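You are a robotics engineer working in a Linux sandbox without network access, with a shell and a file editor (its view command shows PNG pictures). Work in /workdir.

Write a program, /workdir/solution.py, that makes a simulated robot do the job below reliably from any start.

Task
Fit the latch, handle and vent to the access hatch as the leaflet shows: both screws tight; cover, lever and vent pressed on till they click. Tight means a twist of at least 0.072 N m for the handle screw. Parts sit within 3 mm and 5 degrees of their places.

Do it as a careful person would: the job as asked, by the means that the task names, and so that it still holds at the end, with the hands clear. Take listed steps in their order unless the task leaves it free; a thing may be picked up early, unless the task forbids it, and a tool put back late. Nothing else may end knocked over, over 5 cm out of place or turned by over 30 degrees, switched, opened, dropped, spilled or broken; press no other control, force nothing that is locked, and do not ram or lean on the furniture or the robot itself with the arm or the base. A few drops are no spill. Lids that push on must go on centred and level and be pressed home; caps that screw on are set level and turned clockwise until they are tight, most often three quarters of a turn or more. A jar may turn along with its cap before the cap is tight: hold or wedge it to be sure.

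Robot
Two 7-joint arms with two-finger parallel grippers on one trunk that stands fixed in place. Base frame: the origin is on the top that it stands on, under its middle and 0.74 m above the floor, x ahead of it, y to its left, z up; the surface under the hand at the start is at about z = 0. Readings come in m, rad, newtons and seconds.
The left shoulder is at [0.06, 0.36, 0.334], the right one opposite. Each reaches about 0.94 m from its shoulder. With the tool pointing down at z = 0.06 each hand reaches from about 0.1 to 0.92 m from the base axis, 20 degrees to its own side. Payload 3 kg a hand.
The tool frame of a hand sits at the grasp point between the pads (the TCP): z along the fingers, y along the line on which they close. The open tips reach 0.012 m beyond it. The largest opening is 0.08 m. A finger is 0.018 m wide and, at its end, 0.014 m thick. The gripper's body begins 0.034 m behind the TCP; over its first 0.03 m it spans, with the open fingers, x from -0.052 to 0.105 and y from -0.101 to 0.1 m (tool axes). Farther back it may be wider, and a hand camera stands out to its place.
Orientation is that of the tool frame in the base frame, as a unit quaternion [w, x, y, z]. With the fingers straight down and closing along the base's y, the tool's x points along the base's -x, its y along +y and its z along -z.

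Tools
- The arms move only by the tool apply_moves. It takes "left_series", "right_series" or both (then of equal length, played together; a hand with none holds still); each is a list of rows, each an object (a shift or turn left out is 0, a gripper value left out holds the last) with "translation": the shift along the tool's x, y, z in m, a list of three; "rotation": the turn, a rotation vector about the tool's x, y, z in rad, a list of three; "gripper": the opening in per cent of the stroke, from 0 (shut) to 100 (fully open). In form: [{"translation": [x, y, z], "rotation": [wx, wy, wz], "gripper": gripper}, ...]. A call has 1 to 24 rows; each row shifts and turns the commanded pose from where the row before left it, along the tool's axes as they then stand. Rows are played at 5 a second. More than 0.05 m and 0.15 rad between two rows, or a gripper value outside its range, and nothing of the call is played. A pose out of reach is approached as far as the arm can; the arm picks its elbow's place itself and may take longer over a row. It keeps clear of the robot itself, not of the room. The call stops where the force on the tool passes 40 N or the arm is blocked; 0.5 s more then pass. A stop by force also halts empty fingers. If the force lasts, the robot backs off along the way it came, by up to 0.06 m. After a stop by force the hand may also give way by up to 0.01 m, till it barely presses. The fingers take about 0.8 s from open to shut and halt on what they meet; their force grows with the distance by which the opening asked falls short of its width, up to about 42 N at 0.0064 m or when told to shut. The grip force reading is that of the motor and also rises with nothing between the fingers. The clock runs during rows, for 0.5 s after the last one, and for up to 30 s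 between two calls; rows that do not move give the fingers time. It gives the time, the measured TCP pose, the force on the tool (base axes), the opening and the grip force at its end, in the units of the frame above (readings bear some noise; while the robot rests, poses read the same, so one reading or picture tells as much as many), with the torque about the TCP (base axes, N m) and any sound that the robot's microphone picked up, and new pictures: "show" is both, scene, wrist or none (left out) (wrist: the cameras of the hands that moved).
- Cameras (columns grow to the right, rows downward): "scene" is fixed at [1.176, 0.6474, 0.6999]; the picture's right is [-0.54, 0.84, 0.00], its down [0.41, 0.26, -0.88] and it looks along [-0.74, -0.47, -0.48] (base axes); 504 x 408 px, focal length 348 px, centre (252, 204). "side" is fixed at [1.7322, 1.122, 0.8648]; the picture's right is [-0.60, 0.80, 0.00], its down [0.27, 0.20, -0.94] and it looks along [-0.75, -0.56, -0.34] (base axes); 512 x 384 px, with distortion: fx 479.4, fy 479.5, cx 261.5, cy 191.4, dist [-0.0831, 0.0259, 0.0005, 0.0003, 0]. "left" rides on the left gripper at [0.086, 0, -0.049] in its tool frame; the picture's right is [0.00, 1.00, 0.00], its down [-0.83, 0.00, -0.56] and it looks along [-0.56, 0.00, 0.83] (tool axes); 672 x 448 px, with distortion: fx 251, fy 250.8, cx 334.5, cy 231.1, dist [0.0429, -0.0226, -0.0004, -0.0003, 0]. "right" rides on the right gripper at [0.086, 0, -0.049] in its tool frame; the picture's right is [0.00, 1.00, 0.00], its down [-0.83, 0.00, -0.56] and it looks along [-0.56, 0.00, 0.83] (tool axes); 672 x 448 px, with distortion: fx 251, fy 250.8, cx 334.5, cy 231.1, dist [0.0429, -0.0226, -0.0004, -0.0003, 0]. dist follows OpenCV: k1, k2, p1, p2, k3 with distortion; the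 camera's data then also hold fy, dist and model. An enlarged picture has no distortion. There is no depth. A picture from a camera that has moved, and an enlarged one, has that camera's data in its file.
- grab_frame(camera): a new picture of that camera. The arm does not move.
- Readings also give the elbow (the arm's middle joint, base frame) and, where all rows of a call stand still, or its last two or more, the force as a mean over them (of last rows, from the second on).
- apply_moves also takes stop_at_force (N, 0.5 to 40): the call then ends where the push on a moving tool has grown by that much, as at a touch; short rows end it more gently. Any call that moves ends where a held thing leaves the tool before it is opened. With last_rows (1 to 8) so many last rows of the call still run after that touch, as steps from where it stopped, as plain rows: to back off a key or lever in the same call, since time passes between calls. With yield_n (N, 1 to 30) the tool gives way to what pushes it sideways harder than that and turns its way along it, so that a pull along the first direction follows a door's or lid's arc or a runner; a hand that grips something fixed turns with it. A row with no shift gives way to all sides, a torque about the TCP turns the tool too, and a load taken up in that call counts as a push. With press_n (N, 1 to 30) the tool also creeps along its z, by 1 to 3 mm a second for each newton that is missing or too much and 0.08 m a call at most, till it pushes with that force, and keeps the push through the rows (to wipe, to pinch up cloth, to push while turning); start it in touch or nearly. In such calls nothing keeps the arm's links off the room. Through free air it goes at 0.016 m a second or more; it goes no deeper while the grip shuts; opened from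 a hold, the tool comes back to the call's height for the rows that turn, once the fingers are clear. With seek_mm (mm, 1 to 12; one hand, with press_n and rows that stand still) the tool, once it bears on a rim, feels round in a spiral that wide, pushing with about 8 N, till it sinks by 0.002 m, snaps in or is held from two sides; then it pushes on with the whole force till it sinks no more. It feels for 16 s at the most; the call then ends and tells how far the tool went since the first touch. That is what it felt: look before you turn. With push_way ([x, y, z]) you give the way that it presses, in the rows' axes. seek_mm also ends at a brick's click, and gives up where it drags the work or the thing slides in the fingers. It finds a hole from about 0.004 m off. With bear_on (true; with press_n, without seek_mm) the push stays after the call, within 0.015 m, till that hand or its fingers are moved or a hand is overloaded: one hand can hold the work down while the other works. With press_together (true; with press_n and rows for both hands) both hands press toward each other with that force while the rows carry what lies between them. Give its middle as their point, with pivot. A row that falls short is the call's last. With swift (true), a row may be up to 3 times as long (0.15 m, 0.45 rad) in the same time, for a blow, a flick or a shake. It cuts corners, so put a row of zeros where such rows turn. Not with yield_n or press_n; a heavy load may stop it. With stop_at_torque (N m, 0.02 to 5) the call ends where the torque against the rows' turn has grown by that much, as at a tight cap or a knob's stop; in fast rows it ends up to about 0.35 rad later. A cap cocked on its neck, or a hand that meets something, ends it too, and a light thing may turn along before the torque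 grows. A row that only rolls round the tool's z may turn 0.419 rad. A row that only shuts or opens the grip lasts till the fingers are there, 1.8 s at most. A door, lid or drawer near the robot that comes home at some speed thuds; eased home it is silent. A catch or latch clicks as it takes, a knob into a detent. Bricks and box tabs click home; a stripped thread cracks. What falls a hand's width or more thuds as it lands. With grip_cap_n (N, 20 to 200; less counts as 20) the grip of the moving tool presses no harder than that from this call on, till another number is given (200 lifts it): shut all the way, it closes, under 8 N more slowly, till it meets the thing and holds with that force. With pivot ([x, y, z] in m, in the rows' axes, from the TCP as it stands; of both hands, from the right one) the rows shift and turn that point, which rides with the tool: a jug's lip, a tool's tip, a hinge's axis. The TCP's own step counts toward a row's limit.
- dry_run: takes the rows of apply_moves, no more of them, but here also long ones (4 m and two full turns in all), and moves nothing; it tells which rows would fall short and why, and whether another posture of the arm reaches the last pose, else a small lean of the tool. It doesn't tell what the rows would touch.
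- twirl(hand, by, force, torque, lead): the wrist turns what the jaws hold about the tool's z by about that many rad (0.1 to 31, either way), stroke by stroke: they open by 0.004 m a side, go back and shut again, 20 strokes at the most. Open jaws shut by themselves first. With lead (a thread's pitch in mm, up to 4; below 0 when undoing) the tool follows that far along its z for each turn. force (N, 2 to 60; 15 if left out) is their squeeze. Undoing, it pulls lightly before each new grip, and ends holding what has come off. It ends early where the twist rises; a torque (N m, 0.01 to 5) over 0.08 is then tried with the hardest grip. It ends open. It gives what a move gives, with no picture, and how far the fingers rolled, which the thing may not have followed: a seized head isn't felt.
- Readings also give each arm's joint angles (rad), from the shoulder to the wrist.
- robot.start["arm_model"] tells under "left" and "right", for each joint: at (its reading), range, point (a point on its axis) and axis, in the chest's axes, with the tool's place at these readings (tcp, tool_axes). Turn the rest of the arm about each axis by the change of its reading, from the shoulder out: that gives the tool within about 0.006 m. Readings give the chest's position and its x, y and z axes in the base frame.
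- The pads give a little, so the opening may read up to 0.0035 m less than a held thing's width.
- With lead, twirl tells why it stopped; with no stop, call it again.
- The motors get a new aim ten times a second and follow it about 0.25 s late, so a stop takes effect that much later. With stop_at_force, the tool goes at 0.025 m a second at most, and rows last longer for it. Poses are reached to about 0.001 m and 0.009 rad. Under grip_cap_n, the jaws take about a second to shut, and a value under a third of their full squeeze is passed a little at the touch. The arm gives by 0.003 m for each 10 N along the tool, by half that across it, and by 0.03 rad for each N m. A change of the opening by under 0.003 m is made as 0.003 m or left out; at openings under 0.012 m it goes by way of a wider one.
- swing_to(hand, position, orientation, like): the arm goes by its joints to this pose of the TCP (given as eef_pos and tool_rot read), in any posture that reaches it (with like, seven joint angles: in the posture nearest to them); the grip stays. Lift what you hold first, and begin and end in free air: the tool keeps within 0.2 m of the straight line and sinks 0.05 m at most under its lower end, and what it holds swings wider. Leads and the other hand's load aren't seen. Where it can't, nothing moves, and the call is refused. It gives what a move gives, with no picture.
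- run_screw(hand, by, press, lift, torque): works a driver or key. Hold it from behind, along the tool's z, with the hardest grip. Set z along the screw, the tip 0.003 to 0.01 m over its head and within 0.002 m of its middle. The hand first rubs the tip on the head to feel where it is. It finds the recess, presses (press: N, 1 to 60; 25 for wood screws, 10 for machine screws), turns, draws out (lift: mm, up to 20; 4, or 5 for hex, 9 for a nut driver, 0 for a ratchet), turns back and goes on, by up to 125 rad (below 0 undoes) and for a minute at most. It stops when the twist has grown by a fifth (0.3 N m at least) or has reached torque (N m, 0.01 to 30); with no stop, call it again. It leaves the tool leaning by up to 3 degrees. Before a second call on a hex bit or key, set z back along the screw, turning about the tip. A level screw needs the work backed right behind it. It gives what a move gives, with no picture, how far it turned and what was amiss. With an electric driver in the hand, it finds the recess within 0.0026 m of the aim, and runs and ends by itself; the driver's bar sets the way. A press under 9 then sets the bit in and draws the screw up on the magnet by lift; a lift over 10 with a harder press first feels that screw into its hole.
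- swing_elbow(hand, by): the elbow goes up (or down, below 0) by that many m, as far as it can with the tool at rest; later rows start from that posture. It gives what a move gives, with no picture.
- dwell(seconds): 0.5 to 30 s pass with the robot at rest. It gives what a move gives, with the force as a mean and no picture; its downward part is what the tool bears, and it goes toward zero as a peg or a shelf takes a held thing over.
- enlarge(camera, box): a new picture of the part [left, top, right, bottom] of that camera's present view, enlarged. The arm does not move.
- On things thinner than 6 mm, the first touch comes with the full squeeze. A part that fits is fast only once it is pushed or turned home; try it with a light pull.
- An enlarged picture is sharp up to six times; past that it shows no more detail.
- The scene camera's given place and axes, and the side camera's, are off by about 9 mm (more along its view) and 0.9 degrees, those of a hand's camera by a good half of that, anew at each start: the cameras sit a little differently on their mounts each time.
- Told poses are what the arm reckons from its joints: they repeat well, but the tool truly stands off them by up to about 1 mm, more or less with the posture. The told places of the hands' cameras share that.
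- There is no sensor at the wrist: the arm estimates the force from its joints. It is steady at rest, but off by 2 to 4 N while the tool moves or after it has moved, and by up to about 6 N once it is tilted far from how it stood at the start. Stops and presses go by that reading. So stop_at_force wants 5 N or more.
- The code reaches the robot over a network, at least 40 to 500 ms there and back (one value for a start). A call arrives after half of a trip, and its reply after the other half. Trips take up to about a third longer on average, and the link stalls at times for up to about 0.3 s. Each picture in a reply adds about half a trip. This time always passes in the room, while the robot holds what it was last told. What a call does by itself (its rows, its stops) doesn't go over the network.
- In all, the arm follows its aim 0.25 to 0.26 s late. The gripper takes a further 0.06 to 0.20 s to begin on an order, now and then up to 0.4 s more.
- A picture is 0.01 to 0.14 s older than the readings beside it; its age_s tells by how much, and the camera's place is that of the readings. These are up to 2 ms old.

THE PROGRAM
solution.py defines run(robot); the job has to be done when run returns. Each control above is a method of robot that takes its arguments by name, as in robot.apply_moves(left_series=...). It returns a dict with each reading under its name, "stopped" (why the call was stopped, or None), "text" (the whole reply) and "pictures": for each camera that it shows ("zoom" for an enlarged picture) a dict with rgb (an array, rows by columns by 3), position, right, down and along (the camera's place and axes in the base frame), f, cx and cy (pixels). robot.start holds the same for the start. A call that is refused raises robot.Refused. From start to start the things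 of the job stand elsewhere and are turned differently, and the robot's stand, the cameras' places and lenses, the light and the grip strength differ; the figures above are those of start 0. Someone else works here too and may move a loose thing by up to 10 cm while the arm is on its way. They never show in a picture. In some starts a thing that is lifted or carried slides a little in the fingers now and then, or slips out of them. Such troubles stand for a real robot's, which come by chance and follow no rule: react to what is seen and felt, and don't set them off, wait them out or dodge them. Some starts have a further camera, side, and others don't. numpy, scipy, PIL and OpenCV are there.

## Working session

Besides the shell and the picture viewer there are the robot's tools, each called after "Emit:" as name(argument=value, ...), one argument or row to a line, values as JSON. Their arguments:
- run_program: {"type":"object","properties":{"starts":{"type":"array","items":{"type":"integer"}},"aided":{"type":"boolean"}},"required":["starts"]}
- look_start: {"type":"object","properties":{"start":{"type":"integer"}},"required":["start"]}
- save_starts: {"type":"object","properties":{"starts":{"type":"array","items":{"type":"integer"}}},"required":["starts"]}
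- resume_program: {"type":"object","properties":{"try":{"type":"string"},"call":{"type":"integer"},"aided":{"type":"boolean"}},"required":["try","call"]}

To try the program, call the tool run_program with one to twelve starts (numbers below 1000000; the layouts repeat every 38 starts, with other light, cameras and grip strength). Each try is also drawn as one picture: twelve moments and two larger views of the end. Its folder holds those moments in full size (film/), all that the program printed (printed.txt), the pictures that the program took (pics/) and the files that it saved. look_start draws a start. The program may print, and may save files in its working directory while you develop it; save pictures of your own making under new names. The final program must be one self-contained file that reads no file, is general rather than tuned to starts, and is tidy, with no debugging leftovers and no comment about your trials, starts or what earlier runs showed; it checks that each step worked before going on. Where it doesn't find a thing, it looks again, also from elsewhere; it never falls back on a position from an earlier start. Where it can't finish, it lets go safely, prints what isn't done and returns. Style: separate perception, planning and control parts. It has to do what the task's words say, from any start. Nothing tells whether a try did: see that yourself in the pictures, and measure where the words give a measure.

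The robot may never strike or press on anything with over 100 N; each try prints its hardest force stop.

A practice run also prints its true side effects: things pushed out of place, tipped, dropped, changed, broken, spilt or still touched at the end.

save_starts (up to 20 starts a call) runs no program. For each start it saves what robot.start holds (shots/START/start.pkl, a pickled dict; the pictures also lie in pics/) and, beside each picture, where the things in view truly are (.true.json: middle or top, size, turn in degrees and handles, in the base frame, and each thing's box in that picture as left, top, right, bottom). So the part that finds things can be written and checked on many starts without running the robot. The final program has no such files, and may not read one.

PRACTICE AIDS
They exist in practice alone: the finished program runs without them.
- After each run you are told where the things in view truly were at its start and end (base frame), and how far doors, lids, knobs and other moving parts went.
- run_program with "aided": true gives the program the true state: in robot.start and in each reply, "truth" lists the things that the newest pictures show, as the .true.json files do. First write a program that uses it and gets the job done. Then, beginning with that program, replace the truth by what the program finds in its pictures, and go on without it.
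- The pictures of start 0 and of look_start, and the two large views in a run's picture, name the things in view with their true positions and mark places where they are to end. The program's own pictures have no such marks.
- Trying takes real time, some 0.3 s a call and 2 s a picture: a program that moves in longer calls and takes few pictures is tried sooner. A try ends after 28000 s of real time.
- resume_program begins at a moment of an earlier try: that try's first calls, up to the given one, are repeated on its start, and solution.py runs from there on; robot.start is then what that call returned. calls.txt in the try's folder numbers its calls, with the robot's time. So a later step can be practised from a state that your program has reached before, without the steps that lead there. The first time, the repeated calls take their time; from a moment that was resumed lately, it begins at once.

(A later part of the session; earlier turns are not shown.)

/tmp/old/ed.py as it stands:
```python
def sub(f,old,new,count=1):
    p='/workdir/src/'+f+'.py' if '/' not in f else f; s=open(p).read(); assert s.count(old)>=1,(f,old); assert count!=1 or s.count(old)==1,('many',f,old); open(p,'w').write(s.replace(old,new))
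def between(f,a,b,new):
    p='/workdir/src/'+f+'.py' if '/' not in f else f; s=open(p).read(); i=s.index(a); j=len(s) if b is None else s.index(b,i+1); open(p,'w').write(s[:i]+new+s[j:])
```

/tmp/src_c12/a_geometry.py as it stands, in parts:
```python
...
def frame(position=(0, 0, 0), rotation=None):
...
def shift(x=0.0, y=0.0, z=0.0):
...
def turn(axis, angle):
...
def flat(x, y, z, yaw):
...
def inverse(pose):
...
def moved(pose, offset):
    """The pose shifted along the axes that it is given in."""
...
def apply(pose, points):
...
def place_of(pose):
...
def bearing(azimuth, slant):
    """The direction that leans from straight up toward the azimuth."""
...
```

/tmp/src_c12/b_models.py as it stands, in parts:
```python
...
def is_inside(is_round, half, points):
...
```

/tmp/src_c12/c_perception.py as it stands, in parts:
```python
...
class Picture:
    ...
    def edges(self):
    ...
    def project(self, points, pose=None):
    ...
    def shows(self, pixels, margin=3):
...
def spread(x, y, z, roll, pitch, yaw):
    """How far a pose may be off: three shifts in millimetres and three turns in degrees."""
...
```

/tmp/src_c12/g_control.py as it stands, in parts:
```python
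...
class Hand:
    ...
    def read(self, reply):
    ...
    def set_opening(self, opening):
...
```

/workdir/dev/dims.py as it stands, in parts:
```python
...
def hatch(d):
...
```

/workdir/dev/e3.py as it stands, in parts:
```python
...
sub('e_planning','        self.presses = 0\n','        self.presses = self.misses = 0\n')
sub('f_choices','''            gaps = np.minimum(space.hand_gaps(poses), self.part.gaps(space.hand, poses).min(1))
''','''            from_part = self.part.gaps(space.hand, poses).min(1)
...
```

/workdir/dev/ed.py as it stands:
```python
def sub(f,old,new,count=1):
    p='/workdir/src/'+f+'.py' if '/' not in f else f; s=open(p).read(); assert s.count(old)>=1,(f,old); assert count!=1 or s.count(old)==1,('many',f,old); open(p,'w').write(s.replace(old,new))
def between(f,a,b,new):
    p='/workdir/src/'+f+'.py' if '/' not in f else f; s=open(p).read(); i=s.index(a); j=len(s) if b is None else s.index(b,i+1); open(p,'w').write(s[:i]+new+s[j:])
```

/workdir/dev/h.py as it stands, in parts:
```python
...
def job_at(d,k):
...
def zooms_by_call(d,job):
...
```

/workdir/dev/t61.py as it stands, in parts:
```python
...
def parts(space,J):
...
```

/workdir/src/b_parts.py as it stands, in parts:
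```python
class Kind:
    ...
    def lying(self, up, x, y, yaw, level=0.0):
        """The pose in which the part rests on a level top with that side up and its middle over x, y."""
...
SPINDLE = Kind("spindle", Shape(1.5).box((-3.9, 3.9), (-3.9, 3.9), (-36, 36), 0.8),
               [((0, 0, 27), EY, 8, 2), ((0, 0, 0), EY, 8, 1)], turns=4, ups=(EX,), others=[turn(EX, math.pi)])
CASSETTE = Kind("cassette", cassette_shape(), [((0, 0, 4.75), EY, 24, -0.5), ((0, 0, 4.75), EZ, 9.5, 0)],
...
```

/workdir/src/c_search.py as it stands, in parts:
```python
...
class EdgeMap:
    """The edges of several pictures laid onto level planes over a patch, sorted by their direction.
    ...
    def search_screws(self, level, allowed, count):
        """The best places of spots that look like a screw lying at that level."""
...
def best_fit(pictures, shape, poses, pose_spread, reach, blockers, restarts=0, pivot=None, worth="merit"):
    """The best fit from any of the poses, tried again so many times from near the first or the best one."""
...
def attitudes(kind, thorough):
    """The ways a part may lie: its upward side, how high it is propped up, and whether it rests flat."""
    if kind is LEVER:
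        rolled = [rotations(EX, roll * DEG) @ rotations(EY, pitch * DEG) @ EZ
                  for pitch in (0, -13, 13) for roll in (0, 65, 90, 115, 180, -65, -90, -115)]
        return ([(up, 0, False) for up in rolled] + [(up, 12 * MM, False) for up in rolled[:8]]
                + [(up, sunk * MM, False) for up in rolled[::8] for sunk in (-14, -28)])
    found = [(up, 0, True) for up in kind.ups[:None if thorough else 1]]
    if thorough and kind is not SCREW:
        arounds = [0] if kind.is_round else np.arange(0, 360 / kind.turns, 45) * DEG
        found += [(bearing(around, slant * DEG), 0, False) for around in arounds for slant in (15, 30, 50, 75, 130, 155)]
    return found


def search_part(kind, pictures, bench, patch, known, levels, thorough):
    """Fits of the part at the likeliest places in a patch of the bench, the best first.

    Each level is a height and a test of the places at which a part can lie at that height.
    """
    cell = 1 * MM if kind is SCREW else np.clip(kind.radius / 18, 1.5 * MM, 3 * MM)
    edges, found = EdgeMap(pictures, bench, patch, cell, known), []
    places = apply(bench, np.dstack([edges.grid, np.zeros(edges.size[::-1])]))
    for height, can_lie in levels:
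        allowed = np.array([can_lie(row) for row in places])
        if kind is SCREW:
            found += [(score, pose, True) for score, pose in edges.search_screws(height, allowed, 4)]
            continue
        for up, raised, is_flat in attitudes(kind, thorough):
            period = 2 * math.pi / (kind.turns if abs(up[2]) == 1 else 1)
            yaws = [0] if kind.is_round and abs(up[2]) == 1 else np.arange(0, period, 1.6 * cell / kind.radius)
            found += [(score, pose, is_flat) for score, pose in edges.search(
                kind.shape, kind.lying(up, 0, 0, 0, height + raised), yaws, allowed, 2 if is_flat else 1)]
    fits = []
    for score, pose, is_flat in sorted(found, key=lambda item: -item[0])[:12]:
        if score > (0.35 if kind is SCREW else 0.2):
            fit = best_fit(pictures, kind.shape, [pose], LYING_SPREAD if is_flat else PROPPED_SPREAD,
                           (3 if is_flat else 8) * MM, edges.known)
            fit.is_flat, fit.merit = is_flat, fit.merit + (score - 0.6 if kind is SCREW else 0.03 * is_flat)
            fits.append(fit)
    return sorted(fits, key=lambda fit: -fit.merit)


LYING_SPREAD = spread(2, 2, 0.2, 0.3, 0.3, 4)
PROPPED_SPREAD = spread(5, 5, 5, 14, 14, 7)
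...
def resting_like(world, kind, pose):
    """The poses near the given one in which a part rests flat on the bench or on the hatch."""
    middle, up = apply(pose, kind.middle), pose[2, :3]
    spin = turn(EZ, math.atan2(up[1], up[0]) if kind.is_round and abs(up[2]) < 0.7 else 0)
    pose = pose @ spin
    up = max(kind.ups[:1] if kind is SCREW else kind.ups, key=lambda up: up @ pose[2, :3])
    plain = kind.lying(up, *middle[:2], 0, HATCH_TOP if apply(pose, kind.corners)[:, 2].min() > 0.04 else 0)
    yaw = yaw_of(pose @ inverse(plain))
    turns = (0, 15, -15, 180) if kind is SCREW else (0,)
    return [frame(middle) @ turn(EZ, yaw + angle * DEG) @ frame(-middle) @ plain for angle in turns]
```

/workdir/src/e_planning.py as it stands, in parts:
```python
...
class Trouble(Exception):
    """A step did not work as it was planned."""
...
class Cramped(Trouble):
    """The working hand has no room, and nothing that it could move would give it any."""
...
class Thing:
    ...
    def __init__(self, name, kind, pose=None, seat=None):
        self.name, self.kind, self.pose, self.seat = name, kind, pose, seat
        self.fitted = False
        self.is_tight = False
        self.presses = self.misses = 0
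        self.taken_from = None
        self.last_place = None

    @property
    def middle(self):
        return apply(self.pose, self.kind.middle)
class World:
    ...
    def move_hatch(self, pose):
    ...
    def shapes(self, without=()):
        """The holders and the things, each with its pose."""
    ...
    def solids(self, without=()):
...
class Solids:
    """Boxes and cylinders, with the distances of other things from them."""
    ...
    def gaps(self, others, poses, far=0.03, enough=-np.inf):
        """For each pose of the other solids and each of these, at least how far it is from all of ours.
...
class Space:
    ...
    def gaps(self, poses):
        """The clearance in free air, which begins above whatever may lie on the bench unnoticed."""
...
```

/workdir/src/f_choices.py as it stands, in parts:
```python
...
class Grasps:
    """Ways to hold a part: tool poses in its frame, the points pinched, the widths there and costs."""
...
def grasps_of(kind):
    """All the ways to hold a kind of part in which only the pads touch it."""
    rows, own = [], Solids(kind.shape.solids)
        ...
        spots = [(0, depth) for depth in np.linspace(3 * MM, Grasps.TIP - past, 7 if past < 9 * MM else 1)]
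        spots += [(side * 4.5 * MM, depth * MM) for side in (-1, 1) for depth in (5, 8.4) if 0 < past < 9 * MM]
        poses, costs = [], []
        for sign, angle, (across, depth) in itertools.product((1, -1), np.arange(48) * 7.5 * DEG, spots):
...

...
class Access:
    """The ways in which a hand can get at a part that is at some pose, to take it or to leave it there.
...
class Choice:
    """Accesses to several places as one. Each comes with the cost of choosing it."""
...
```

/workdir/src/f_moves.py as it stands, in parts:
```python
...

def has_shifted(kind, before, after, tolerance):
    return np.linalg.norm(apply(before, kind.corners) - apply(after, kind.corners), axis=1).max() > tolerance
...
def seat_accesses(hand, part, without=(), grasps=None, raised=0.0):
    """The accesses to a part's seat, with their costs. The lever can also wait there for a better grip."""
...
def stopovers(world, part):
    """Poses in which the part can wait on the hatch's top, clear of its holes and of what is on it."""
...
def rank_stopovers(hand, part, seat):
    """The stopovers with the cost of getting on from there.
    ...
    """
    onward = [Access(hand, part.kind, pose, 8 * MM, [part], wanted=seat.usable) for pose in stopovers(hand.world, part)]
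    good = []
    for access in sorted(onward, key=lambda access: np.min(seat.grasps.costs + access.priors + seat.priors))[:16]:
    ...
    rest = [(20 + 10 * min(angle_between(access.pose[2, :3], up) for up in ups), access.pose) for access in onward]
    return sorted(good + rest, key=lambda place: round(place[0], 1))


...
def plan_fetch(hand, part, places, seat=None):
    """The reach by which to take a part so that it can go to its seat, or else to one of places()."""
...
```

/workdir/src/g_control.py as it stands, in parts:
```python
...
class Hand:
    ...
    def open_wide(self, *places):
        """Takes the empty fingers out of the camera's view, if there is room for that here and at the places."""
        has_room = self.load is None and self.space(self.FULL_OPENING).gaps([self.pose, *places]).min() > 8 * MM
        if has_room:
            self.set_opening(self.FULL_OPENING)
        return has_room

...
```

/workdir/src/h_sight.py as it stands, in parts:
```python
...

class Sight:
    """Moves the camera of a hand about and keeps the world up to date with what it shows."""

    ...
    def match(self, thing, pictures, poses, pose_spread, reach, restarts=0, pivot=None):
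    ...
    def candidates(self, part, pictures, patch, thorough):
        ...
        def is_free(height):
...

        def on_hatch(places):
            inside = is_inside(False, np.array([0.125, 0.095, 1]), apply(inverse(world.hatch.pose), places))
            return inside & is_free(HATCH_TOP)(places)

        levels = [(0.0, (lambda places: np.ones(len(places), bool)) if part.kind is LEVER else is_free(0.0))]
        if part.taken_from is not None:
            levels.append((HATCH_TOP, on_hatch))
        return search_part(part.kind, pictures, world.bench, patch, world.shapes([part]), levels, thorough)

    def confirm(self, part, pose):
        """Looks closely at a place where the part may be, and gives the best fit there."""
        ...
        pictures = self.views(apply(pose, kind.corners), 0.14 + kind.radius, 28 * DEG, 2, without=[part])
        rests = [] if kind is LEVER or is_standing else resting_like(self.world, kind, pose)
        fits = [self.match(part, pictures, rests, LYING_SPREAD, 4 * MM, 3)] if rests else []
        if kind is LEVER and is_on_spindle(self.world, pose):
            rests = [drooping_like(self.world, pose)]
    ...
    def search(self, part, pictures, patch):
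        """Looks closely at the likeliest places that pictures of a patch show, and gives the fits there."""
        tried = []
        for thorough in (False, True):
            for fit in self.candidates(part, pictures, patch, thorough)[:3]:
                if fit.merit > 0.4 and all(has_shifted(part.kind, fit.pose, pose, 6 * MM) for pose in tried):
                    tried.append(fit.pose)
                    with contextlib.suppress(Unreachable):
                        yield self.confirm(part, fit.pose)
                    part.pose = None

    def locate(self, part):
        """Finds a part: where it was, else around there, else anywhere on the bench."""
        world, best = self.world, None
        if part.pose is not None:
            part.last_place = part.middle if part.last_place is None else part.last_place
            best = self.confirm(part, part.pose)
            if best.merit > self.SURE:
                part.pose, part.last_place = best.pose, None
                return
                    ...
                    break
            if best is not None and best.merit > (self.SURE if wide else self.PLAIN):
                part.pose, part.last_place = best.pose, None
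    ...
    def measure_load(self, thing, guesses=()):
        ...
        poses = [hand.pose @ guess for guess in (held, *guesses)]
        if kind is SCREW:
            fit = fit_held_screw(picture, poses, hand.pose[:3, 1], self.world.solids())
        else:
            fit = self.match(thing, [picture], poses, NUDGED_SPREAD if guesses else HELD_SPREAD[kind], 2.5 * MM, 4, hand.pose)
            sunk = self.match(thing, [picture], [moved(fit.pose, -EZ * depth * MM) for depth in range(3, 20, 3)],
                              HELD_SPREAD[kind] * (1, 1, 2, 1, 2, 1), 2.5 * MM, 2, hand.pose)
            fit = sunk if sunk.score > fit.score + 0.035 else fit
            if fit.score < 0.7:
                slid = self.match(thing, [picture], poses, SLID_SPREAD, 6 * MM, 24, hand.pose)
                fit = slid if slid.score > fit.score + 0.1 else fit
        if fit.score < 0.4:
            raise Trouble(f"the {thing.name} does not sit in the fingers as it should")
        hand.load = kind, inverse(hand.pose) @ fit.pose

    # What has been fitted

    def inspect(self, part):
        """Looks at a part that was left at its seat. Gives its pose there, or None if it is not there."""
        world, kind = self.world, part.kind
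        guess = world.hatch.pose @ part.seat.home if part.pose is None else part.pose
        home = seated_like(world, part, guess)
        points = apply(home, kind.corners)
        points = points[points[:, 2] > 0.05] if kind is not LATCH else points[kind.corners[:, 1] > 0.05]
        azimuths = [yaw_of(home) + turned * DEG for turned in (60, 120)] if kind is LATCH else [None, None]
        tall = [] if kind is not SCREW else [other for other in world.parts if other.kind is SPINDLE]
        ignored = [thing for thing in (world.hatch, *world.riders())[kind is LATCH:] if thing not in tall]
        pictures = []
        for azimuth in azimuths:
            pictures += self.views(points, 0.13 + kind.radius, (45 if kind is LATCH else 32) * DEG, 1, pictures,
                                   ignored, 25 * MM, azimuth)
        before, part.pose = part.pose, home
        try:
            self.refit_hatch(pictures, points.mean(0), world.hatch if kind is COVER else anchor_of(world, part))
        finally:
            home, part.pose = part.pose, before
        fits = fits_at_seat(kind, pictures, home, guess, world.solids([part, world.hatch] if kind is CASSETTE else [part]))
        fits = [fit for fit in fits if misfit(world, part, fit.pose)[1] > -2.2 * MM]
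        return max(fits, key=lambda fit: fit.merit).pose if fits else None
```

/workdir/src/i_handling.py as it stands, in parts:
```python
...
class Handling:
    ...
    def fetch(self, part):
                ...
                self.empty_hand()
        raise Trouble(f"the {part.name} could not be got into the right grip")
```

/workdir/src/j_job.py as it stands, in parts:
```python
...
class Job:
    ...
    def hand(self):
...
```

```bash
cd /workdir/dev; cat > e2.py <<'E'
from ed import *
sub('f_choices','''        spots += [(side * 4.5 * MM, depth * MM) for side in (-1, 1) for depth in (5, 8.4) if 0 < past < 9 * MM]
''','''        if 0 < past < 9 * MM:
            spots += itertools.product((-4.5 * MM, 4.5 * MM), np.arange(5 * MM, Grasps.TIP - past, 1.7 * MM)[[0, -1]])
''')
sub('b_parts','''[((0, 0, 27), EY, 8, 2), ((0, 0, 0), EY, 8, 1)]''','''[((0, 0, 27), EY, 8, 1.5), ((0, 0, 0), EY, 8, 1)]''')
sub('f_moves','''    onward = [Access(hand, part.kind, pose, 8 * MM, [part], wanted=seat.usable) for pose in stopovers(hand.world, part)]
''','''    onward = [Access(hand, part.kind, moved(pose, -EZ * 0.7 * MM), 8 * MM, [part], wanted=seat.usable)
              for pose in stopovers(hand.world, part)]
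''')
sub('f_moves','''    return sorted(good + rest, key=lambda place: round(place[0], 1))
''','''    return [(cost, moved(pose, EZ * 0.7 * MM)) for cost, pose in sorted(good + rest, key=lambda place: round(place[0], 1))]
''')
sub('i_handling','''raise Trouble(f"the {part.name} could not be got''','''raise Cramped(f"the {part.name} could not be got''')
E
python3 e2.py; python3 t72.py | head -6; grep -n -A45 "STEP 5" ../runs/034_start138/log.txt | cut -c1-170 | head -90; cat o1 o2 | cut -c1-200 | grep -E "^(2|0|25|9|1|24) "
```

```text
59.4 16 220
59.1 16 192
58.9 16 184
58.7 14 158
58.4 12 140
spindle [1. 0. 0.] 0:2.9 15:1.7 30:1.5 37:1.5 45:1.5 52:-2.3 60:-11.6
102:STEP 5 fit the first screw real 694
103-  #270 t467 63 confirm screw s0.75 sh1.00 d [-0.2 0.4 0.1][0.1 -0.2 -0.2]
104-  #270 t467 MAKEWAY first screw False
105-  #270 t467 DRAG [250.6 20.2 -0.0][-0.0 -0.0 2.2] -> [295.6 50.2 -0.0][0.0 0.0 2.2]
106-  #273 t491 64 refit_hatch hatch s0.93 sh0.24 d [0.2 -0.2 0.0][-0.0 0.0 0.1]
107-  #283 t510 65 locate_hatch hatch s0.90 sh0.83 d [-0.3 -0.9 0.0][-0.0 -0.0 0.1]
108-  #287 t517 66 confirm screw s0.82 sh1.00 d [0.1 -0.4 0.0][0.1 -0.1 -0.1]
109-  #287 t517 TAKE first screw lean 8 open 72 nudged tcp [9.8 -1.3 -7.9]
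110-  #292 t540 67 glance screw s0.85 sh1.00 d [0.1 0.2 0.2][0.0 -0.0 0.2]
111-  #298 t559 68 measure_load screw s0.61 sh0.13 d [3.0 1.2 1.6][-13.5 -8.0 -14.3]
112-  #298 t559 69 measure_load screw s0.57 sh0.07 d [-0.9 0.3 -2.5][1.3 57.7 -0.1]
113-  #298 t559 gap 2.4
114-  #301 t564 70 measure_load screw s0.20 sh0.02 d [1.6 1.2 0.2][1.4 0.8 2.1]
115-  #301 t564 71 measure_load screw s0.20 sh0.02 d [-1.2 -0.0 -2.7][-0.3 66.2 -0.3]
116-Trouble while trying to fit the first screw: the first screw does not sit in the fingers as it should.
117-  #302 t566 REPLY stopped (left hand): the held thing left the tool; the comma  z 178.6 F [0.8 1.3 0.4]
118-Trouble while trying to fit the first screw: the screw slipped out of the fingers.
119-  #308 t574 72 locate_hatch hatch s0.91 sh0.80 d [0.2 -0.1 0.0][-0.0 -0.0 -0.0]
120-  #334 t615 73 review screw s0.64 sh1.00 d [0.1 -0.5 0.0][0.0 -0.0 -2.4]
121-  #334 t615 74 review cover s0.82 sh1.00 d [0.2 0.3 0.0][0.1 -0.1 0.3]
122-  #334 t615 75 review lever s0.76 sh1.00 d [0.1 0.2 -0.0][-0.1 -0.0 0.0]
123-  #334 t615 76 review vent s0.92 sh1.00 d [0.0 0.7 0.0][-0.0 -0.0 0.3]
124-  #338 t625 77 confirm screw s0.53 sh1.00 d [-1.4 -12.7 0.0][-0.0 0.0 175.1]
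125-  #338 t625 78 confirm screw s0.52 sh1.00 d [-0.0 -1.4 -1.9][-3.3 -0.5 1.2]
126-  #348 t643 79 locate_hatch hatch s0.85 sh0.82 d [-0.3 0.2 0.0][0.0 -0.0 -0.1]
127-  #378 t695 80 locate_hatch hatch s0.92 sh0.80 d [-0.1 -0.1 0.0][0.0 -0.0 0.1]
128-  #409 t748 81 confirm screw s0.54 sh1.00 d [-0.9 0.9 -0.0][-0.0 0.0 -1.8]
129-  #409 t748 82 confirm screw s0.56 sh1.00 d [0.2 -1.5 -1.6][-0.4 -0.9 -1.4]
130-Trouble while trying to fit the first screw: the first screw was not found.
131-  #413 t758 83 locate_hatch hatch s0.87 sh0.88 d [0.3 -0.0 0.0][0.0 -0.0 0.0]
132-  #423 t778 84 locate_hatch hatch s0.91 sh0.84 d [0.0 0.1 0.0][-0.0 -0.0 -0.1]
133-  #454 t831 85 confirm screw s0.45 sh0.93 d [-0.4 1.3 -0.0][-0.0 -0.1 11.8]
134-  #454 t831 86 confirm screw s0.68 sh0.44 d [-5.7 -3.1 -0.7][-0.9 6.8 9.6]
135-  #458 t840 87 locate_hatch hatch s0.90 sh0.81 d [0.0 0.1 0.0][-0.0 -0.0 0.0]
136-Trouble while trying to fit the first screw: the first screw was not found.
137-  #488 t895 88 locate_hatch hatch s0.92 sh0.80 d [-0.0 -0.2 0.0][0.0 -0.0 -0.0]
138-  #514 t935 89 review screw s0.70 sh1.00 d [0.6 -0.5 0.0][0.0 -0.0 -3.2]
139-  #514 t935 90 review cover s0.81 sh1.00 d [0.1 0.3 0.0][0.1 -0.1 0.3]
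140-  #514 t935 91 review lever s0.78 sh1.00 d [0.1 0.4 0.0][-0.1 -0.0 0.0]
141-  #514 t935 92 review vent s0.92 sh1.00 d [0.2 0.4 0.0][-0.0 -0.0 0.0]
142-  #524 t957 93 locate_hatch hatch s0.90 sh0.84 d [-0.0 0.1 0.0][-0.0 -0.0 -0.0]
143-  #552 t1006 94 locate_hatch hatch s0.93 sh0.80 d [-0.0 0.0 0.0][0.0 -0.0 0.0]
144-  #583 t1057 95 confirm screw s0.55 sh1.00 d [-1.0 -12.5 -0.0][-0.0 -0.1 174.7]
145-  #583 t1057 96 confirm screw s0.55 sh1.00 d [-0.8 -4.2 -0.4][-8.1 -0.0 -1.9]
146-  #583 t1057 MAKEWAY first screw False
147-Trouble while trying to fit the first screw: the hand can't get at the first screw.
2 park latch [520, -30] park cassette [535, 60] HATCH [15. 60.] 75 spi:23/23 c6 (fir:8/7) fir:46/38 (sec:38/38) sec:46/38 (lev:30/30) <45/45> lev:0/0 35s
0 spi:22/22 c5 ros:30/30 (fir:7/7) fir:46/37 way:second screw HATCH [120.  -0.] 0 (sec:37/37) sec:46/38 (lev:1/0) <45/45> lev:0/0 43s
25 spi:23/23 c5 (fir:29/29) fir:46/38 (sec:29/29) sec:46/38 (lev:23/0) <30/60> lev:0/0 39s
9 spi:22/22 c5 (fir:1/1) fir:46/37 (sec:7/7) sec:46/37 lev:23/23 21s
1 (lat:8/8) spi:23/22 c5 (fir:1/1) fir:46/37 (sec:0/0) sec:46/37 (lev:7/7) <45/45> lev:0/0 42s
24 spi:23/23 c5 way:first screw HATCH [60. -0.] 0 (fir:8/8) fir:46/38 (sec:8/8) sec:46/38 (lev:7/8) <45/45> lev:0/0 way:vent HATCH [ 0. 75.] 0 ven:30/30 48s
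```

```bash
cd /workdir/dev; for k in screw latch spindle cassette plate cover lever vent; do echo -n "$k: "; grep -h -A1 "confirm $k" ../runs/03[0-9]*/log.txt | grep -B1 "TAKE" | grep "confirm $k" | awk '{print substr($6,2,4)}' | sort | head -14 | tr '\n' ' ' ; echo; done; grep -n "def glance" -A3 ../src/h_sight.py | head -3
```

```text
screw: 0.60 0.64 0.69 0.69 0.70 0.71 0.72 0.72 0.73 0.73 0.73 0.73 0.74 0.74 
latch: 0.85 0.86 0.87 0.87 0.88 0.88 0.88 0.88 0.88 0.88 0.89 0.89 0.89 0.89 
spindle: 0.72 0.76 0.77 0.77 0.77 0.78 0.78 0.78 0.79 0.80 0.80 0.80 0.80 0.81 
cassette: 0.78 0.78 0.81 0.82 0.82 0.83 0.83 0.84 0.84 0.84 0.84 0.84 0.85 0.86 
plate: 0.84 0.85 0.87 0.89 0.89 0.89 0.89 0.90 0.90 0.90 0.90 0.91 0.91 0.92 
cover: 0.87 0.88 0.88 0.89 0.89 0.90 0.92 0.92 0.93 0.93 0.93 0.95 0.95 
lever: 0.22 0.33 0.64 0.64 0.65 0.65 0.65 0.66 0.66 0.67 0.68 0.68 0.68 0.69 
vent: 0.86 0.88 0.88 0.88 0.89 0.89 0.89 0.89 0.89 0.90 0.90 0.90 0.91 0.92 
220:    def glance(self, thing, pose_spread, least=0.45):
221-        """Corrects a thing's pose by one picture from where the hand is. Tells False if it is seen to be gone."""
222-        picture = self.hand.zoom(apply(thing.pose, thing.kind.corners), 8 * MM)
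```

```bash
cd /workdir/dev; cat > e3.py <<'E'
from ed import *
sub('h_sight','''            levels.append((HATCH_TOP, on_hatch))
''','''            levels.append((HATCH_TOP, on_hatch))
            if part.kind is SCREW:
                levels.append((HATCH_TOP + 6 * MM, lambda places: lie_over(world.hatch.pose @ SPINDLE_AXIS, 0.036, 0.036, places)))
''')
sub('h_sight','''            inside = is_inside(False, np.array([0.125, 0.095, 1]), apply(inverse(world.hatch.pose), places))
            return inside & is_free(HATCH_TOP)(places)
''','''            return lie_over(world.hatch.pose, 0.125, 0.095, places) & is_free(HATCH_TOP)(places)
''')
sub('h_sight','''class Sight:
''','''def lie_over(pose, x, y, places):
    return is_inside(False, np.array([x, y, 1]), apply(inverse(pose), places))


class Sight:
''')
sub('c_search','''[(score, pose, True) for score, pose in edges.search_screws''','''[(score, pose, height <= HATCH_TOP) for score, pose in edges.search_screws''')
sub('h_sight','''        """Looks closely at the likeliest places that pictures of a patch show, and gives the fits there."""
        tried = []
        for thorough in (False, True):
            for fit in self.candidates(part, pictures, patch, thorough)[:3]:
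                if fit.merit > 0.4 and all(has_shifted(part.kind, fit.pose, pose, 6 * MM) for pose in tried):
                    tried.append(fit.pose)
''','''        """Looks closely at the likeliest places that pictures of a patch show, and gives the fits there."""
        def promise(fit):
            middle = apply(fit.pose, part.kind.middle)
            return fit.merit - 0.15 * sum(np.linalg.norm(middle - place) < 12 * MM for place in part.searched)

        tried = []
        for thorough in (False, True):
            for fit in sorted(self.candidates(part, pictures, patch, thorough), key=promise)[:-4:-1]:
                if fit.merit > 0.35 and all(has_shifted(part.kind, fit.pose, pose, 6 * MM) for pose in tried):
                    tried.append(fit.pose)
                    part.searched.append(apply(fit.pose, part.kind.middle))
''')
sub('e_planning','''        self.last_place = None

''','''        self.last_place = None
        self.searched = []

''')
sub('h_sight','''        world, best = self.world, None
        if part.pose is not None:
''','''        world, best, sure = self.world, None, self.SURE + 0.03 * (part.kind is SCREW)
        if part.pose is not None:
''')
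sub('h_sight','''            if best.merit > self.SURE:
''','''            if best.merit > sure:
''')
sub('h_sight','''(self.SURE if wide else self.PLAIN)''','''(sure if wide else self.PLAIN)''')
E
python3 e3.py; cat > t73.py <<'E'
from h import *
d='/workdir/runs/034_start138'; job=job_at(d,5); w=job.world; L=vars(job)['hand']
class J: hand=L
Z=zooms_by_call(d,J); S=Sight(L)
calls=[int(l.split()[0]) for l in open(d+'/calls.txt') if 'enlarge' in l and l.split()[0].isdigit()]
w.move_hatch(w.bench@flat(.2956,.0502,0,2.2*DEG))
pics=[Z[c] for c in calls if 308<c<=334]
f=S.match(w.hatch,pics,[w.hatch.pose],spread(4,4,0,0,0,2),6*MM,8); w.move_hatch(f.pose); print(f.score)
part=w.parts[4]; part.taken_from=part.pose; part.pose=None
for a,b in ((308,334),(338,348),(348,378)):
    pics=[Z[c] for c in calls if a<c<=b]; t0=time.time()
    fits=S.candidates(part,pics,S.PATCH,False); print(len(pics),'%.1fs'%(time.time()-t0))
    for f in fits[:5]: print('  m%.2f s%.2f'%(f.merit,f.score),(apply(inverse(w.hatch.pose),apply(f.pose,SCREW.middle))/MM).round(),(inverse(w.hatch.pose)@f.pose)[:3,2].round(2))
E
python3 t73.py; grep -i "screw" ../runs/034_start138/printed.txt | tail -3 | cut -c1-300
```

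```text
0.8883388643249321
12 2.9s
  m0.42 s0.50 [ 257. -159.    4.] [0.04 0.99 0.12]
  m0.37 s0.49 [-261.  152.    4.] [ 0.99 -0.06  0.12]
  m0.34 s0.46 [264. -33.   4.] [-0.05 -0.99  0.12]
  m0.32 s0.44 [275. 178.   4.] [-0.   -0.99  0.12]
5 2.6s
  m0.34 s0.57 [126.  88.   4.] [0.1  0.99 0.12]
  m0.29 s0.46 [264. -30.   4.] [0.09 0.99 0.12]
  m0.18 s0.40 [54. -5. 59.] [-0.9  -0.42  0.12]
  m0.17 s0.46 [-269.  156.    4.] [0.99 0.09 0.12]
  m0.17 s0.40 [-346.  262.    4.] [ 0.6  -0.79  0.12]
14 3.2s
  m0.45 s0.50 [-252.  149.    4.] [ 0.87 -0.48  0.11]
  m0.28 s0.43 [-240.  145.    4.] [-0.84  0.52  0.12]
  m0.28 s0.48 [ 155. -125.    4.] [-0.56 -0.82  0.12]
  m0.25 s0.46 [-266.  153.    4.] [ 0.99 -0.08  0.12]
  m0.21 s0.42 [ 45. -15.  59.] [0.38 0.92 0.12]
T fit the first screw: the first screw was not found.
T fit the first screw: the hand can't get at the first screw.
GAVE UP fit the first screw
```

```bash
cd /workdir/dev; cat >> t73.py <<'E'
pics=[Z[c] for c in calls if 302<c<=378]; P=w.hatch.pose@SPINDLE_AXIS@shift(z=.06); ims=[]
for p in pics:
    px,dep=p.project(place_of(P)[None])
    if p.shows(px,40)[0]:
        x,y=px[0].astype(int); r=int(.06*p.focal/dep[0]); im=p.rgb[max(y-r,0):y+r,max(x-r,0):x+r,::-1]; ims.append(cv2.resize(im,(300,300),interpolation=cv2.INTER_CUBIC))
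print(len(ims)); ims=(ims+[np.zeros_like(ims[0])]*8)[:8]
cv2.imwrite('/workdir/pics/m.png',np.vstack([np.hstack(ims[:4]),np.hstack(ims[4:])]))
E
python3 t73.py | tail -1
```

```text
15
```

View /workdir/pics/m.png

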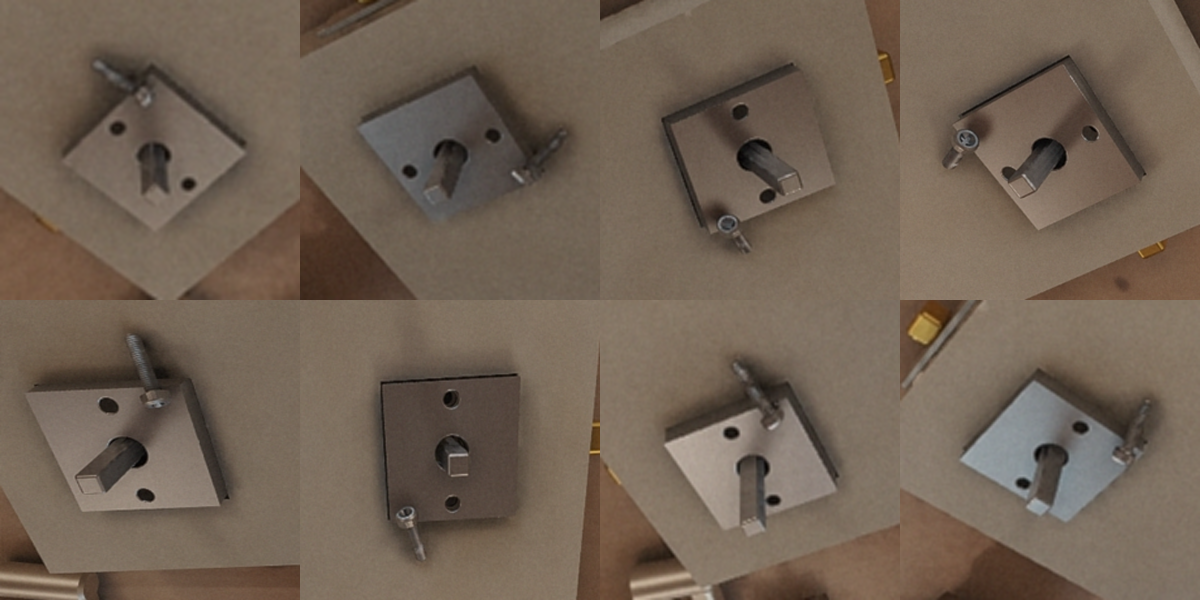

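```bash
cd /workdir/dev; cat > t74.py <<'E'
exec(open('t73.py').read().split('for a,b in')[0])
for a,b in ((308,334),(338,348),(348,378),(302,308)):
    pics=[Z[c] for c in calls if a<c<=b]; t0=time.time()
    edges=EdgeMap(pics,w.bench,S.PATCH,1*MM,w.shapes([part])); places=apply(w.bench,np.dstack([edges.grid,np.zeros(edges.size[::-1])]))
    found=[]
    for h,al in ((HATCH_TOP,np.array([lie_over(w.hatch.pose,.125,.095,r) for r in places])),(0,True)):
      for slant in (45,65,90,115):
        found+=[(s,p,slant) for s,p in edges.search(SCREW.shape,SCREW.lying(bearing(0,slant*DEG),0,0,0,h),np.arange(24)*15*DEG,al,2)]
    print(len(pics),'%.1fs'%(time.time()-t0))
    for s,p,sl in sorted(found,key=lambda f:-f[0])[:6]:
        f=best_fit(pics,SCREW.shape,[p],0.6*PROPPED_SPREAD,3*MM,edges.known,2)
        print('  %.2f %d m%.2f s%.2f'%(s,sl,f.merit,f.score),(apply(inverse(w.hatch.pose),apply(f.pose,SCREW.middle))/MM).round(),(inverse(w.hatch.pose)@f.pose)[:3,2].round(2))
E
python3 t74.py
```

```text
0.8883388643249321
12 3.4s
  0.41 90 m0.53 s0.53 [277. 185.   0.] [0.01 1.   0.09]
  0.39 90 m0.46 s0.46 [267.  75.   7.] [-0.05 -1.    0.01]
  0.30 115 m0.45 s0.45 [-389.  -58.   11.] [ 0.11  0.9  -0.41]
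  0.27 90 m0.54 s0.54 [-56. -96.  60.] [ 1.   -0.03  0.04]
  0.27 115 m0.56 s0.56 [-385.  -11.    4.] [-0.02 -0.99 -0.12]
  0.25 65 m0.51 s0.51 [-389.  -60.    9.] [0.01 0.96 0.29]
5 2.2s
  0.37 90 m0.50 s0.50 [264. -22.   3.] [-0.04 -1.   -0.06]
  0.36 90 m0.58 s0.58 [260. -82.   3.] [-0.06 -1.   -0.02]
  0.32 90 m0.52 s0.52 [ 64. -96.  60.] [-0.98 -0.06 -0.17]
  0.30 90 m0.52 s0.52 [ 86. -96.  58.] [-1.   -0.01 -0.01]
  0.26 115 m0.57 s0.57 [ 95. -96.  62.] [ 0.76 -0.21 -0.61]
  0.26 115 m0.45 s0.45 [ 62. -94.  64.] [-0.91 -0.07 -0.41]
14 3.7s
  0.39 90 m0.64 s0.64 [-385.  -35.   -2.] [-0.04 -1.    0.06]
  0.37 90 m0.51 s0.51 [-384.  -16.    1.] [0.07 1.   0.01]
  0.30 90 m0.54 s0.54 [ 53. -96.  59.] [-1.   -0.01 -0.04]
  0.29 115 m0.52 s0.52 [-386.  -35.    5.] [ 0.06 -0.85 -0.53]
  0.28 90 m0.55 s0.55 [ 93. -96.  58.] [ 1.   -0.04 -0.08]
  0.27 115 m0.45 s0.45 [-388.  -55.    6.] [ 0.13  0.92 -0.37]
2 1.3s
  0.37 90 m0.45 s0.45 [266.  14.   3.] [-0.05 -1.   -0.02]
  0.36 90 m0.43 s0.43 [267.  38.   3.] [0.01 1.   0.07]
  0.25 115 m0.34 s0.34 [258.   6.  10.] [-0.17 -0.91 -0.37]
  0.25 115 m0.40 s0.40 [265.  81.  10.] [-0.06 -0.95 -0.32]
  0.23 90 m0.53 s0.53 [ 55. -92.  61.] [-1.   -0.01  0.03]
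  0.22 90 m0.52 s0.52 [-74. -95.  60.] [-0.98  0.18  0.11]
```

```bash
cd /workdir/dev; sed -i 's/for h,al in .*/for h,al in ((HATCH_TOP,np.array([lie_over(w.hatch.pose@SPINDLE_AXIS,.042,.042,r) for r in places])),):/; s/(45,65,90,115)/(30,45,60,75,105,120)/; s/\[:6\]/[:4]/' t74.py; python3 t74.py
```

```text
0.8883388643249321
12 2.2s
  0.21 60 m0.72 s0.72 [-29.  22.  62.] [-0.86 -0.23  0.46]
  0.16 30 m0.51 s0.51 [-40.  20.  67.] [-0.51 -0.27  0.81]
  0.15 30 m0.44 s0.44 [-56.  32.  67.] [0.24 0.18 0.95]
  0.15 75 m0.54 s0.54 [-31.  36.  61.] [-0.01 -1.    0.04]
5 1.4s
  0.21 60 m0.67 s0.67 [-29.  22.  61.] [-0.86 -0.25  0.45]
  0.17 75 m0.50 s0.50 [-27.  37.  60.] [ 0.11 -0.97  0.22]
  0.17 105 m0.57 s0.57 [-29.  22.  62.] [ 0.95  0.21 -0.21]
  0.16 75 m0.59 s0.59 [-30.  22.  60.] [-0.95 -0.23  0.21]
14 2.3s
  0.23 60 m0.69 s0.69 [-29.  22.  62.] [-0.87 -0.2   0.45]
  0.18 75 m0.51 s0.51 [-31.  35.  59.] [ 0.06 -0.98  0.2 ]
  0.16 105 m0.54 s0.54 [-30.  21.  62.] [ 0.91  0.13 -0.39]
  0.15 120 m0.54 s0.54 [-30.  21.  63.] [ 0.84  0.13 -0.53]
2 0.9s
  0.21 60 m0.69 s0.69 [-29.  22.  64.] [-0.8  -0.2   0.57]
  0.19 75 m0.62 s0.62 [-32.  34.  62.] [ 0.25 -0.94  0.25]
  0.18 120 m0.62 s0.62 [-27.  23.  64.] [-0.84 -0.15 -0.52]
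  0.16 105 m0.60 s0.60 [-26.  23.  64.] [-0.86 -0.47 -0.19]
```

```bash
cd /workdir/dev; cat > e4.py <<'E'
from ed import *
s=open('/workdir/src/c_search.py').read()
a=s.index('    found = [(up, 0, True) for up in kind.ups[:None if thorough else 1]]'); b=s.index('LYING_SPREAD = spread')
s=s[:a]+'''    if kind is SCREW:
        return [(bearing(0, slant * DEG), 0, False) for slant in (45, 60, 75, 105, 120)] + [(kind.ups[0], 7.3 * MM, False)]
    found = [(up, 0, True) for up in kind.ups[:None if thorough else 1]]
    if thorough:
        arounds = [0] if kind.is_round else np.arange(0, 360 / kind.turns, 45) * DEG
        found += [(bearing(around, slant * DEG), 0, False) for around in arounds for slant in (15, 30, 50, 75, 130, 155)]
    return found


def search_part(kind, pictures, bench, patch, known, levels, thorough):
    """Fits of the part at the likeliest places in a patch of the bench, the best first.

    Each level is a height, a test of the places at which a part can lie at that height, and whether
    the ground is even there. On even ground a screw shows better as a spot than by its edges.
    """
    cell = 1 * MM if kind is SCREW else np.clip(kind.radius / 18, 1.5 * MM, 3 * MM)
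    edges, found = EdgeMap(pictures, bench, patch, cell, known), []
    places = apply(bench, np.dstack([edges.grid, np.zeros(edges.size[::-1])]))
    for height, can_lie, is_even in levels:
        allowed = np.array([can_lie(row) for row in places])
        if kind is SCREW and is_even:
            found += [(score, pose, True, score - 0.6) for score, pose in edges.search_screws(height, allowed, 4)
                      if score > 0.35]
            continue
        least, doubt = (0.16, 0.12) if kind is SCREW else (0.2, 0)
        for up, raised, is_flat in attitudes(kind, thorough) if allowed.any() else ():
            period = 2 * math.pi / (kind.turns if abs(up[2]) == 1 else 1)
            yaws = [0] if kind.is_round and abs(up[2]) == 1 else np.arange(0, period, 1.6 * cell / kind.radius)
            found += [(score, pose, is_flat, 0.03 * is_flat - doubt) for score, pose in edges.search(
                kind.shape, kind.lying(up, 0, 0, 0, height + raised), yaws, allowed, 2 if is_flat else 1) if score > least]
    fits = []
    for _, pose, is_flat, bonus in sorted(found, key=lambda item: -item[0])[:12]:
        fits.append(best_fit(pictures, kind.shape, [pose], LYING_SPREAD if is_flat else PROPPED_SPREAD,
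                             (3 if is_flat or kind is SCREW else 8) * MM, edges.known))
        fits[-1].merit += bonus
    return sorted(fits, key=lambda fit: -fit.merit)


'''+s[b:]
open('/workdir/src/c_search.py','w').write(s)
s=open('/workdir/src/h_sight.py').read()
a=s.index('        def on_hatch(places):'); b=s.index('        return search_part(')
s=s[:a]+'''        def on_hatch(places):
            return lie_over(world.hatch.pose, 0.125, 0.095, places) & is_free(HATCH_TOP)(places)

        def by_plate(places):
            return lie_over(world.hatch.pose @ SPINDLE_AXIS, 0.042, 0.042, places)

        levels = [(0.0, (lambda places: np.ones(len(places), bool)) if part.kind is LEVER else is_free(0.0), True)]
        if part.taken_from is not None:
            levels += [(HATCH_TOP, on_hatch, True)] + [(HATCH_TOP, by_plate, False)] * (part.kind is SCREW)
'''+s[b:]
open('/workdir/src/h_sight.py','w').write(s)
E
python3 e4.py; grep -n "is_flat" ../src/*.py | grep -v c_search; python3 t73.py | head -20
cat >> t74.py <<'E'
E
cat > t75.py <<'E'
exec(open('t73.py').read().split('for a,b in')[0])
pics=[Z[c] for c in calls if 302<c<=308]
fit=S.candidates(part,[Z[c] for c in calls if 308<c<=334],S.PATCH,False)[0]
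part.pose=fit.pose
rests=resting_like(w,SCREW,fit.pose); print(S.match(part,pics,rests,LYING_SPREAD,4*MM,3).merit, S.match(part,pics,[fit.pose],.6*PROPPED_SPREAD,4*MM,8).merit)
w.mishaps=[]; t0=time.time()
seat=Choice(seat_accesses(L,part)); r=plan_fetch(L,part,lambda:rank_stopovers(L,part,seat),seat); print(r and (r.cost,np.arccos(-r.tool[2,2])/DEG,r.opening,r.is_nudged,place_of(inverse(r.held))),time.time()-t0)
E
python3 t75.py
```

```text
0.8883388643249321
12 4.6s
  m0.60 s0.72 [-29.  22.  62.] [-0.86 -0.23  0.46]
  m0.42 s0.50 [ 257. -159.    4.] [0.04 0.99 0.12]
  m0.37 s0.49 [-261.  152.    4.] [ 0.99 -0.06  0.12]
  m0.34 s0.46 [264. -33.   4.] [-0.05 -0.99  0.12]
  m0.32 s0.44 [275. 178.   4.] [-0.   -0.99  0.12]
5 4.1s
  m0.54 s0.66 [-29.  22.  61.] [-0.86 -0.25  0.44]
  m0.48 s0.60 [-29.  22.  65.] [-0.95 -0.29  0.05]
  m0.47 s0.59 [-32.  21.  63.] [-0.92 -0.27 -0.27]
  m0.34 s0.57 [126.  88.   4.] [0.1  0.99 0.12]
  m0.30 s0.42 [-29.  37.  59.] [ 0.36 -0.92  0.12]
14 4.9s
  m0.57 s0.69 [-29.  22.  62.] [-0.87 -0.2   0.45]
  m0.57 s0.69 [-29.  22.  62.] [-0.87 -0.2   0.45]
  m0.45 s0.50 [-252.  149.    4.] [ 0.87 -0.48  0.11]
  m0.40 s0.52 [-30.  24.  66.] [-0.89 -0.46  0.07]
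  m0.28 s0.43 [-240.  145.    4.] [-0.84  0.52  0.12]
15
0.8883388643249321
0.6713989435596612 0.7296501189799167
(np.float64(0.5979193139687453), np.float64(5.2654564030886775), np.float64(0.017), False, array([0.0088, 0.    , 0.0053])) 3.943458080291748
```

```bash
cd /workdir/dev; cat > e5.py <<'E'
from ed import *
sub('c_search','''    return [frame(middle) @ turn(EZ, yaw + angle * DEG) @ frame(-middle) @ plain for angle in turns]
''','''    return [frame(middle) @ turn(EZ, yaw + angle * DEG) @ frame(-middle) @ plain for angle in turns]
''')
sub('h_sight','''        rests = [] if kind is LEVER or is_standing else resting_like(self.world, kind, pose)
''','''        rests = [] if kind is LEVER or is_standing else resting_like(self.world, kind, pose)
        rests = [rest for rest in rests if has_room(self.world, part, rest)]
''')
sub('f_moves','''def has_shifted(''','''def has_room(world, part, pose):
    """Whether the part can be at that pose without being inside another thing."""
    return Solids(world.solids([part])).gaps(Solids(part.kind.shape.solids), [pose]).min() > -3 * MM


def has_shifted(''')
sub('g_control','''        has_room = self.load''','''        is_free = self.load''')
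sub('g_control','''        if has_room:
            self.set_opening(self.FULL_OPENING)
        return has_room''','''        if is_free:
            self.set_opening(self.FULL_OPENING)
        return is_free''')
E
python3 e5.py; python3 t75.py; cat exp.py; cat ../solution.py
```

```text
0.8883388643249321
0.6713989435596612 0.7296501189799167
(np.float64(0.5979193139687453), np.float64(5.2654564030886775), np.float64(0.017), False, array([0.0088, 0.    , 0.0053])) 3.998455047607422
from rig import *
def run(robot): go(robot)
import sys
sys.path.insert(0,'/workdir/dev')
exec(open('/workdir/dev/exp.py').read())
```

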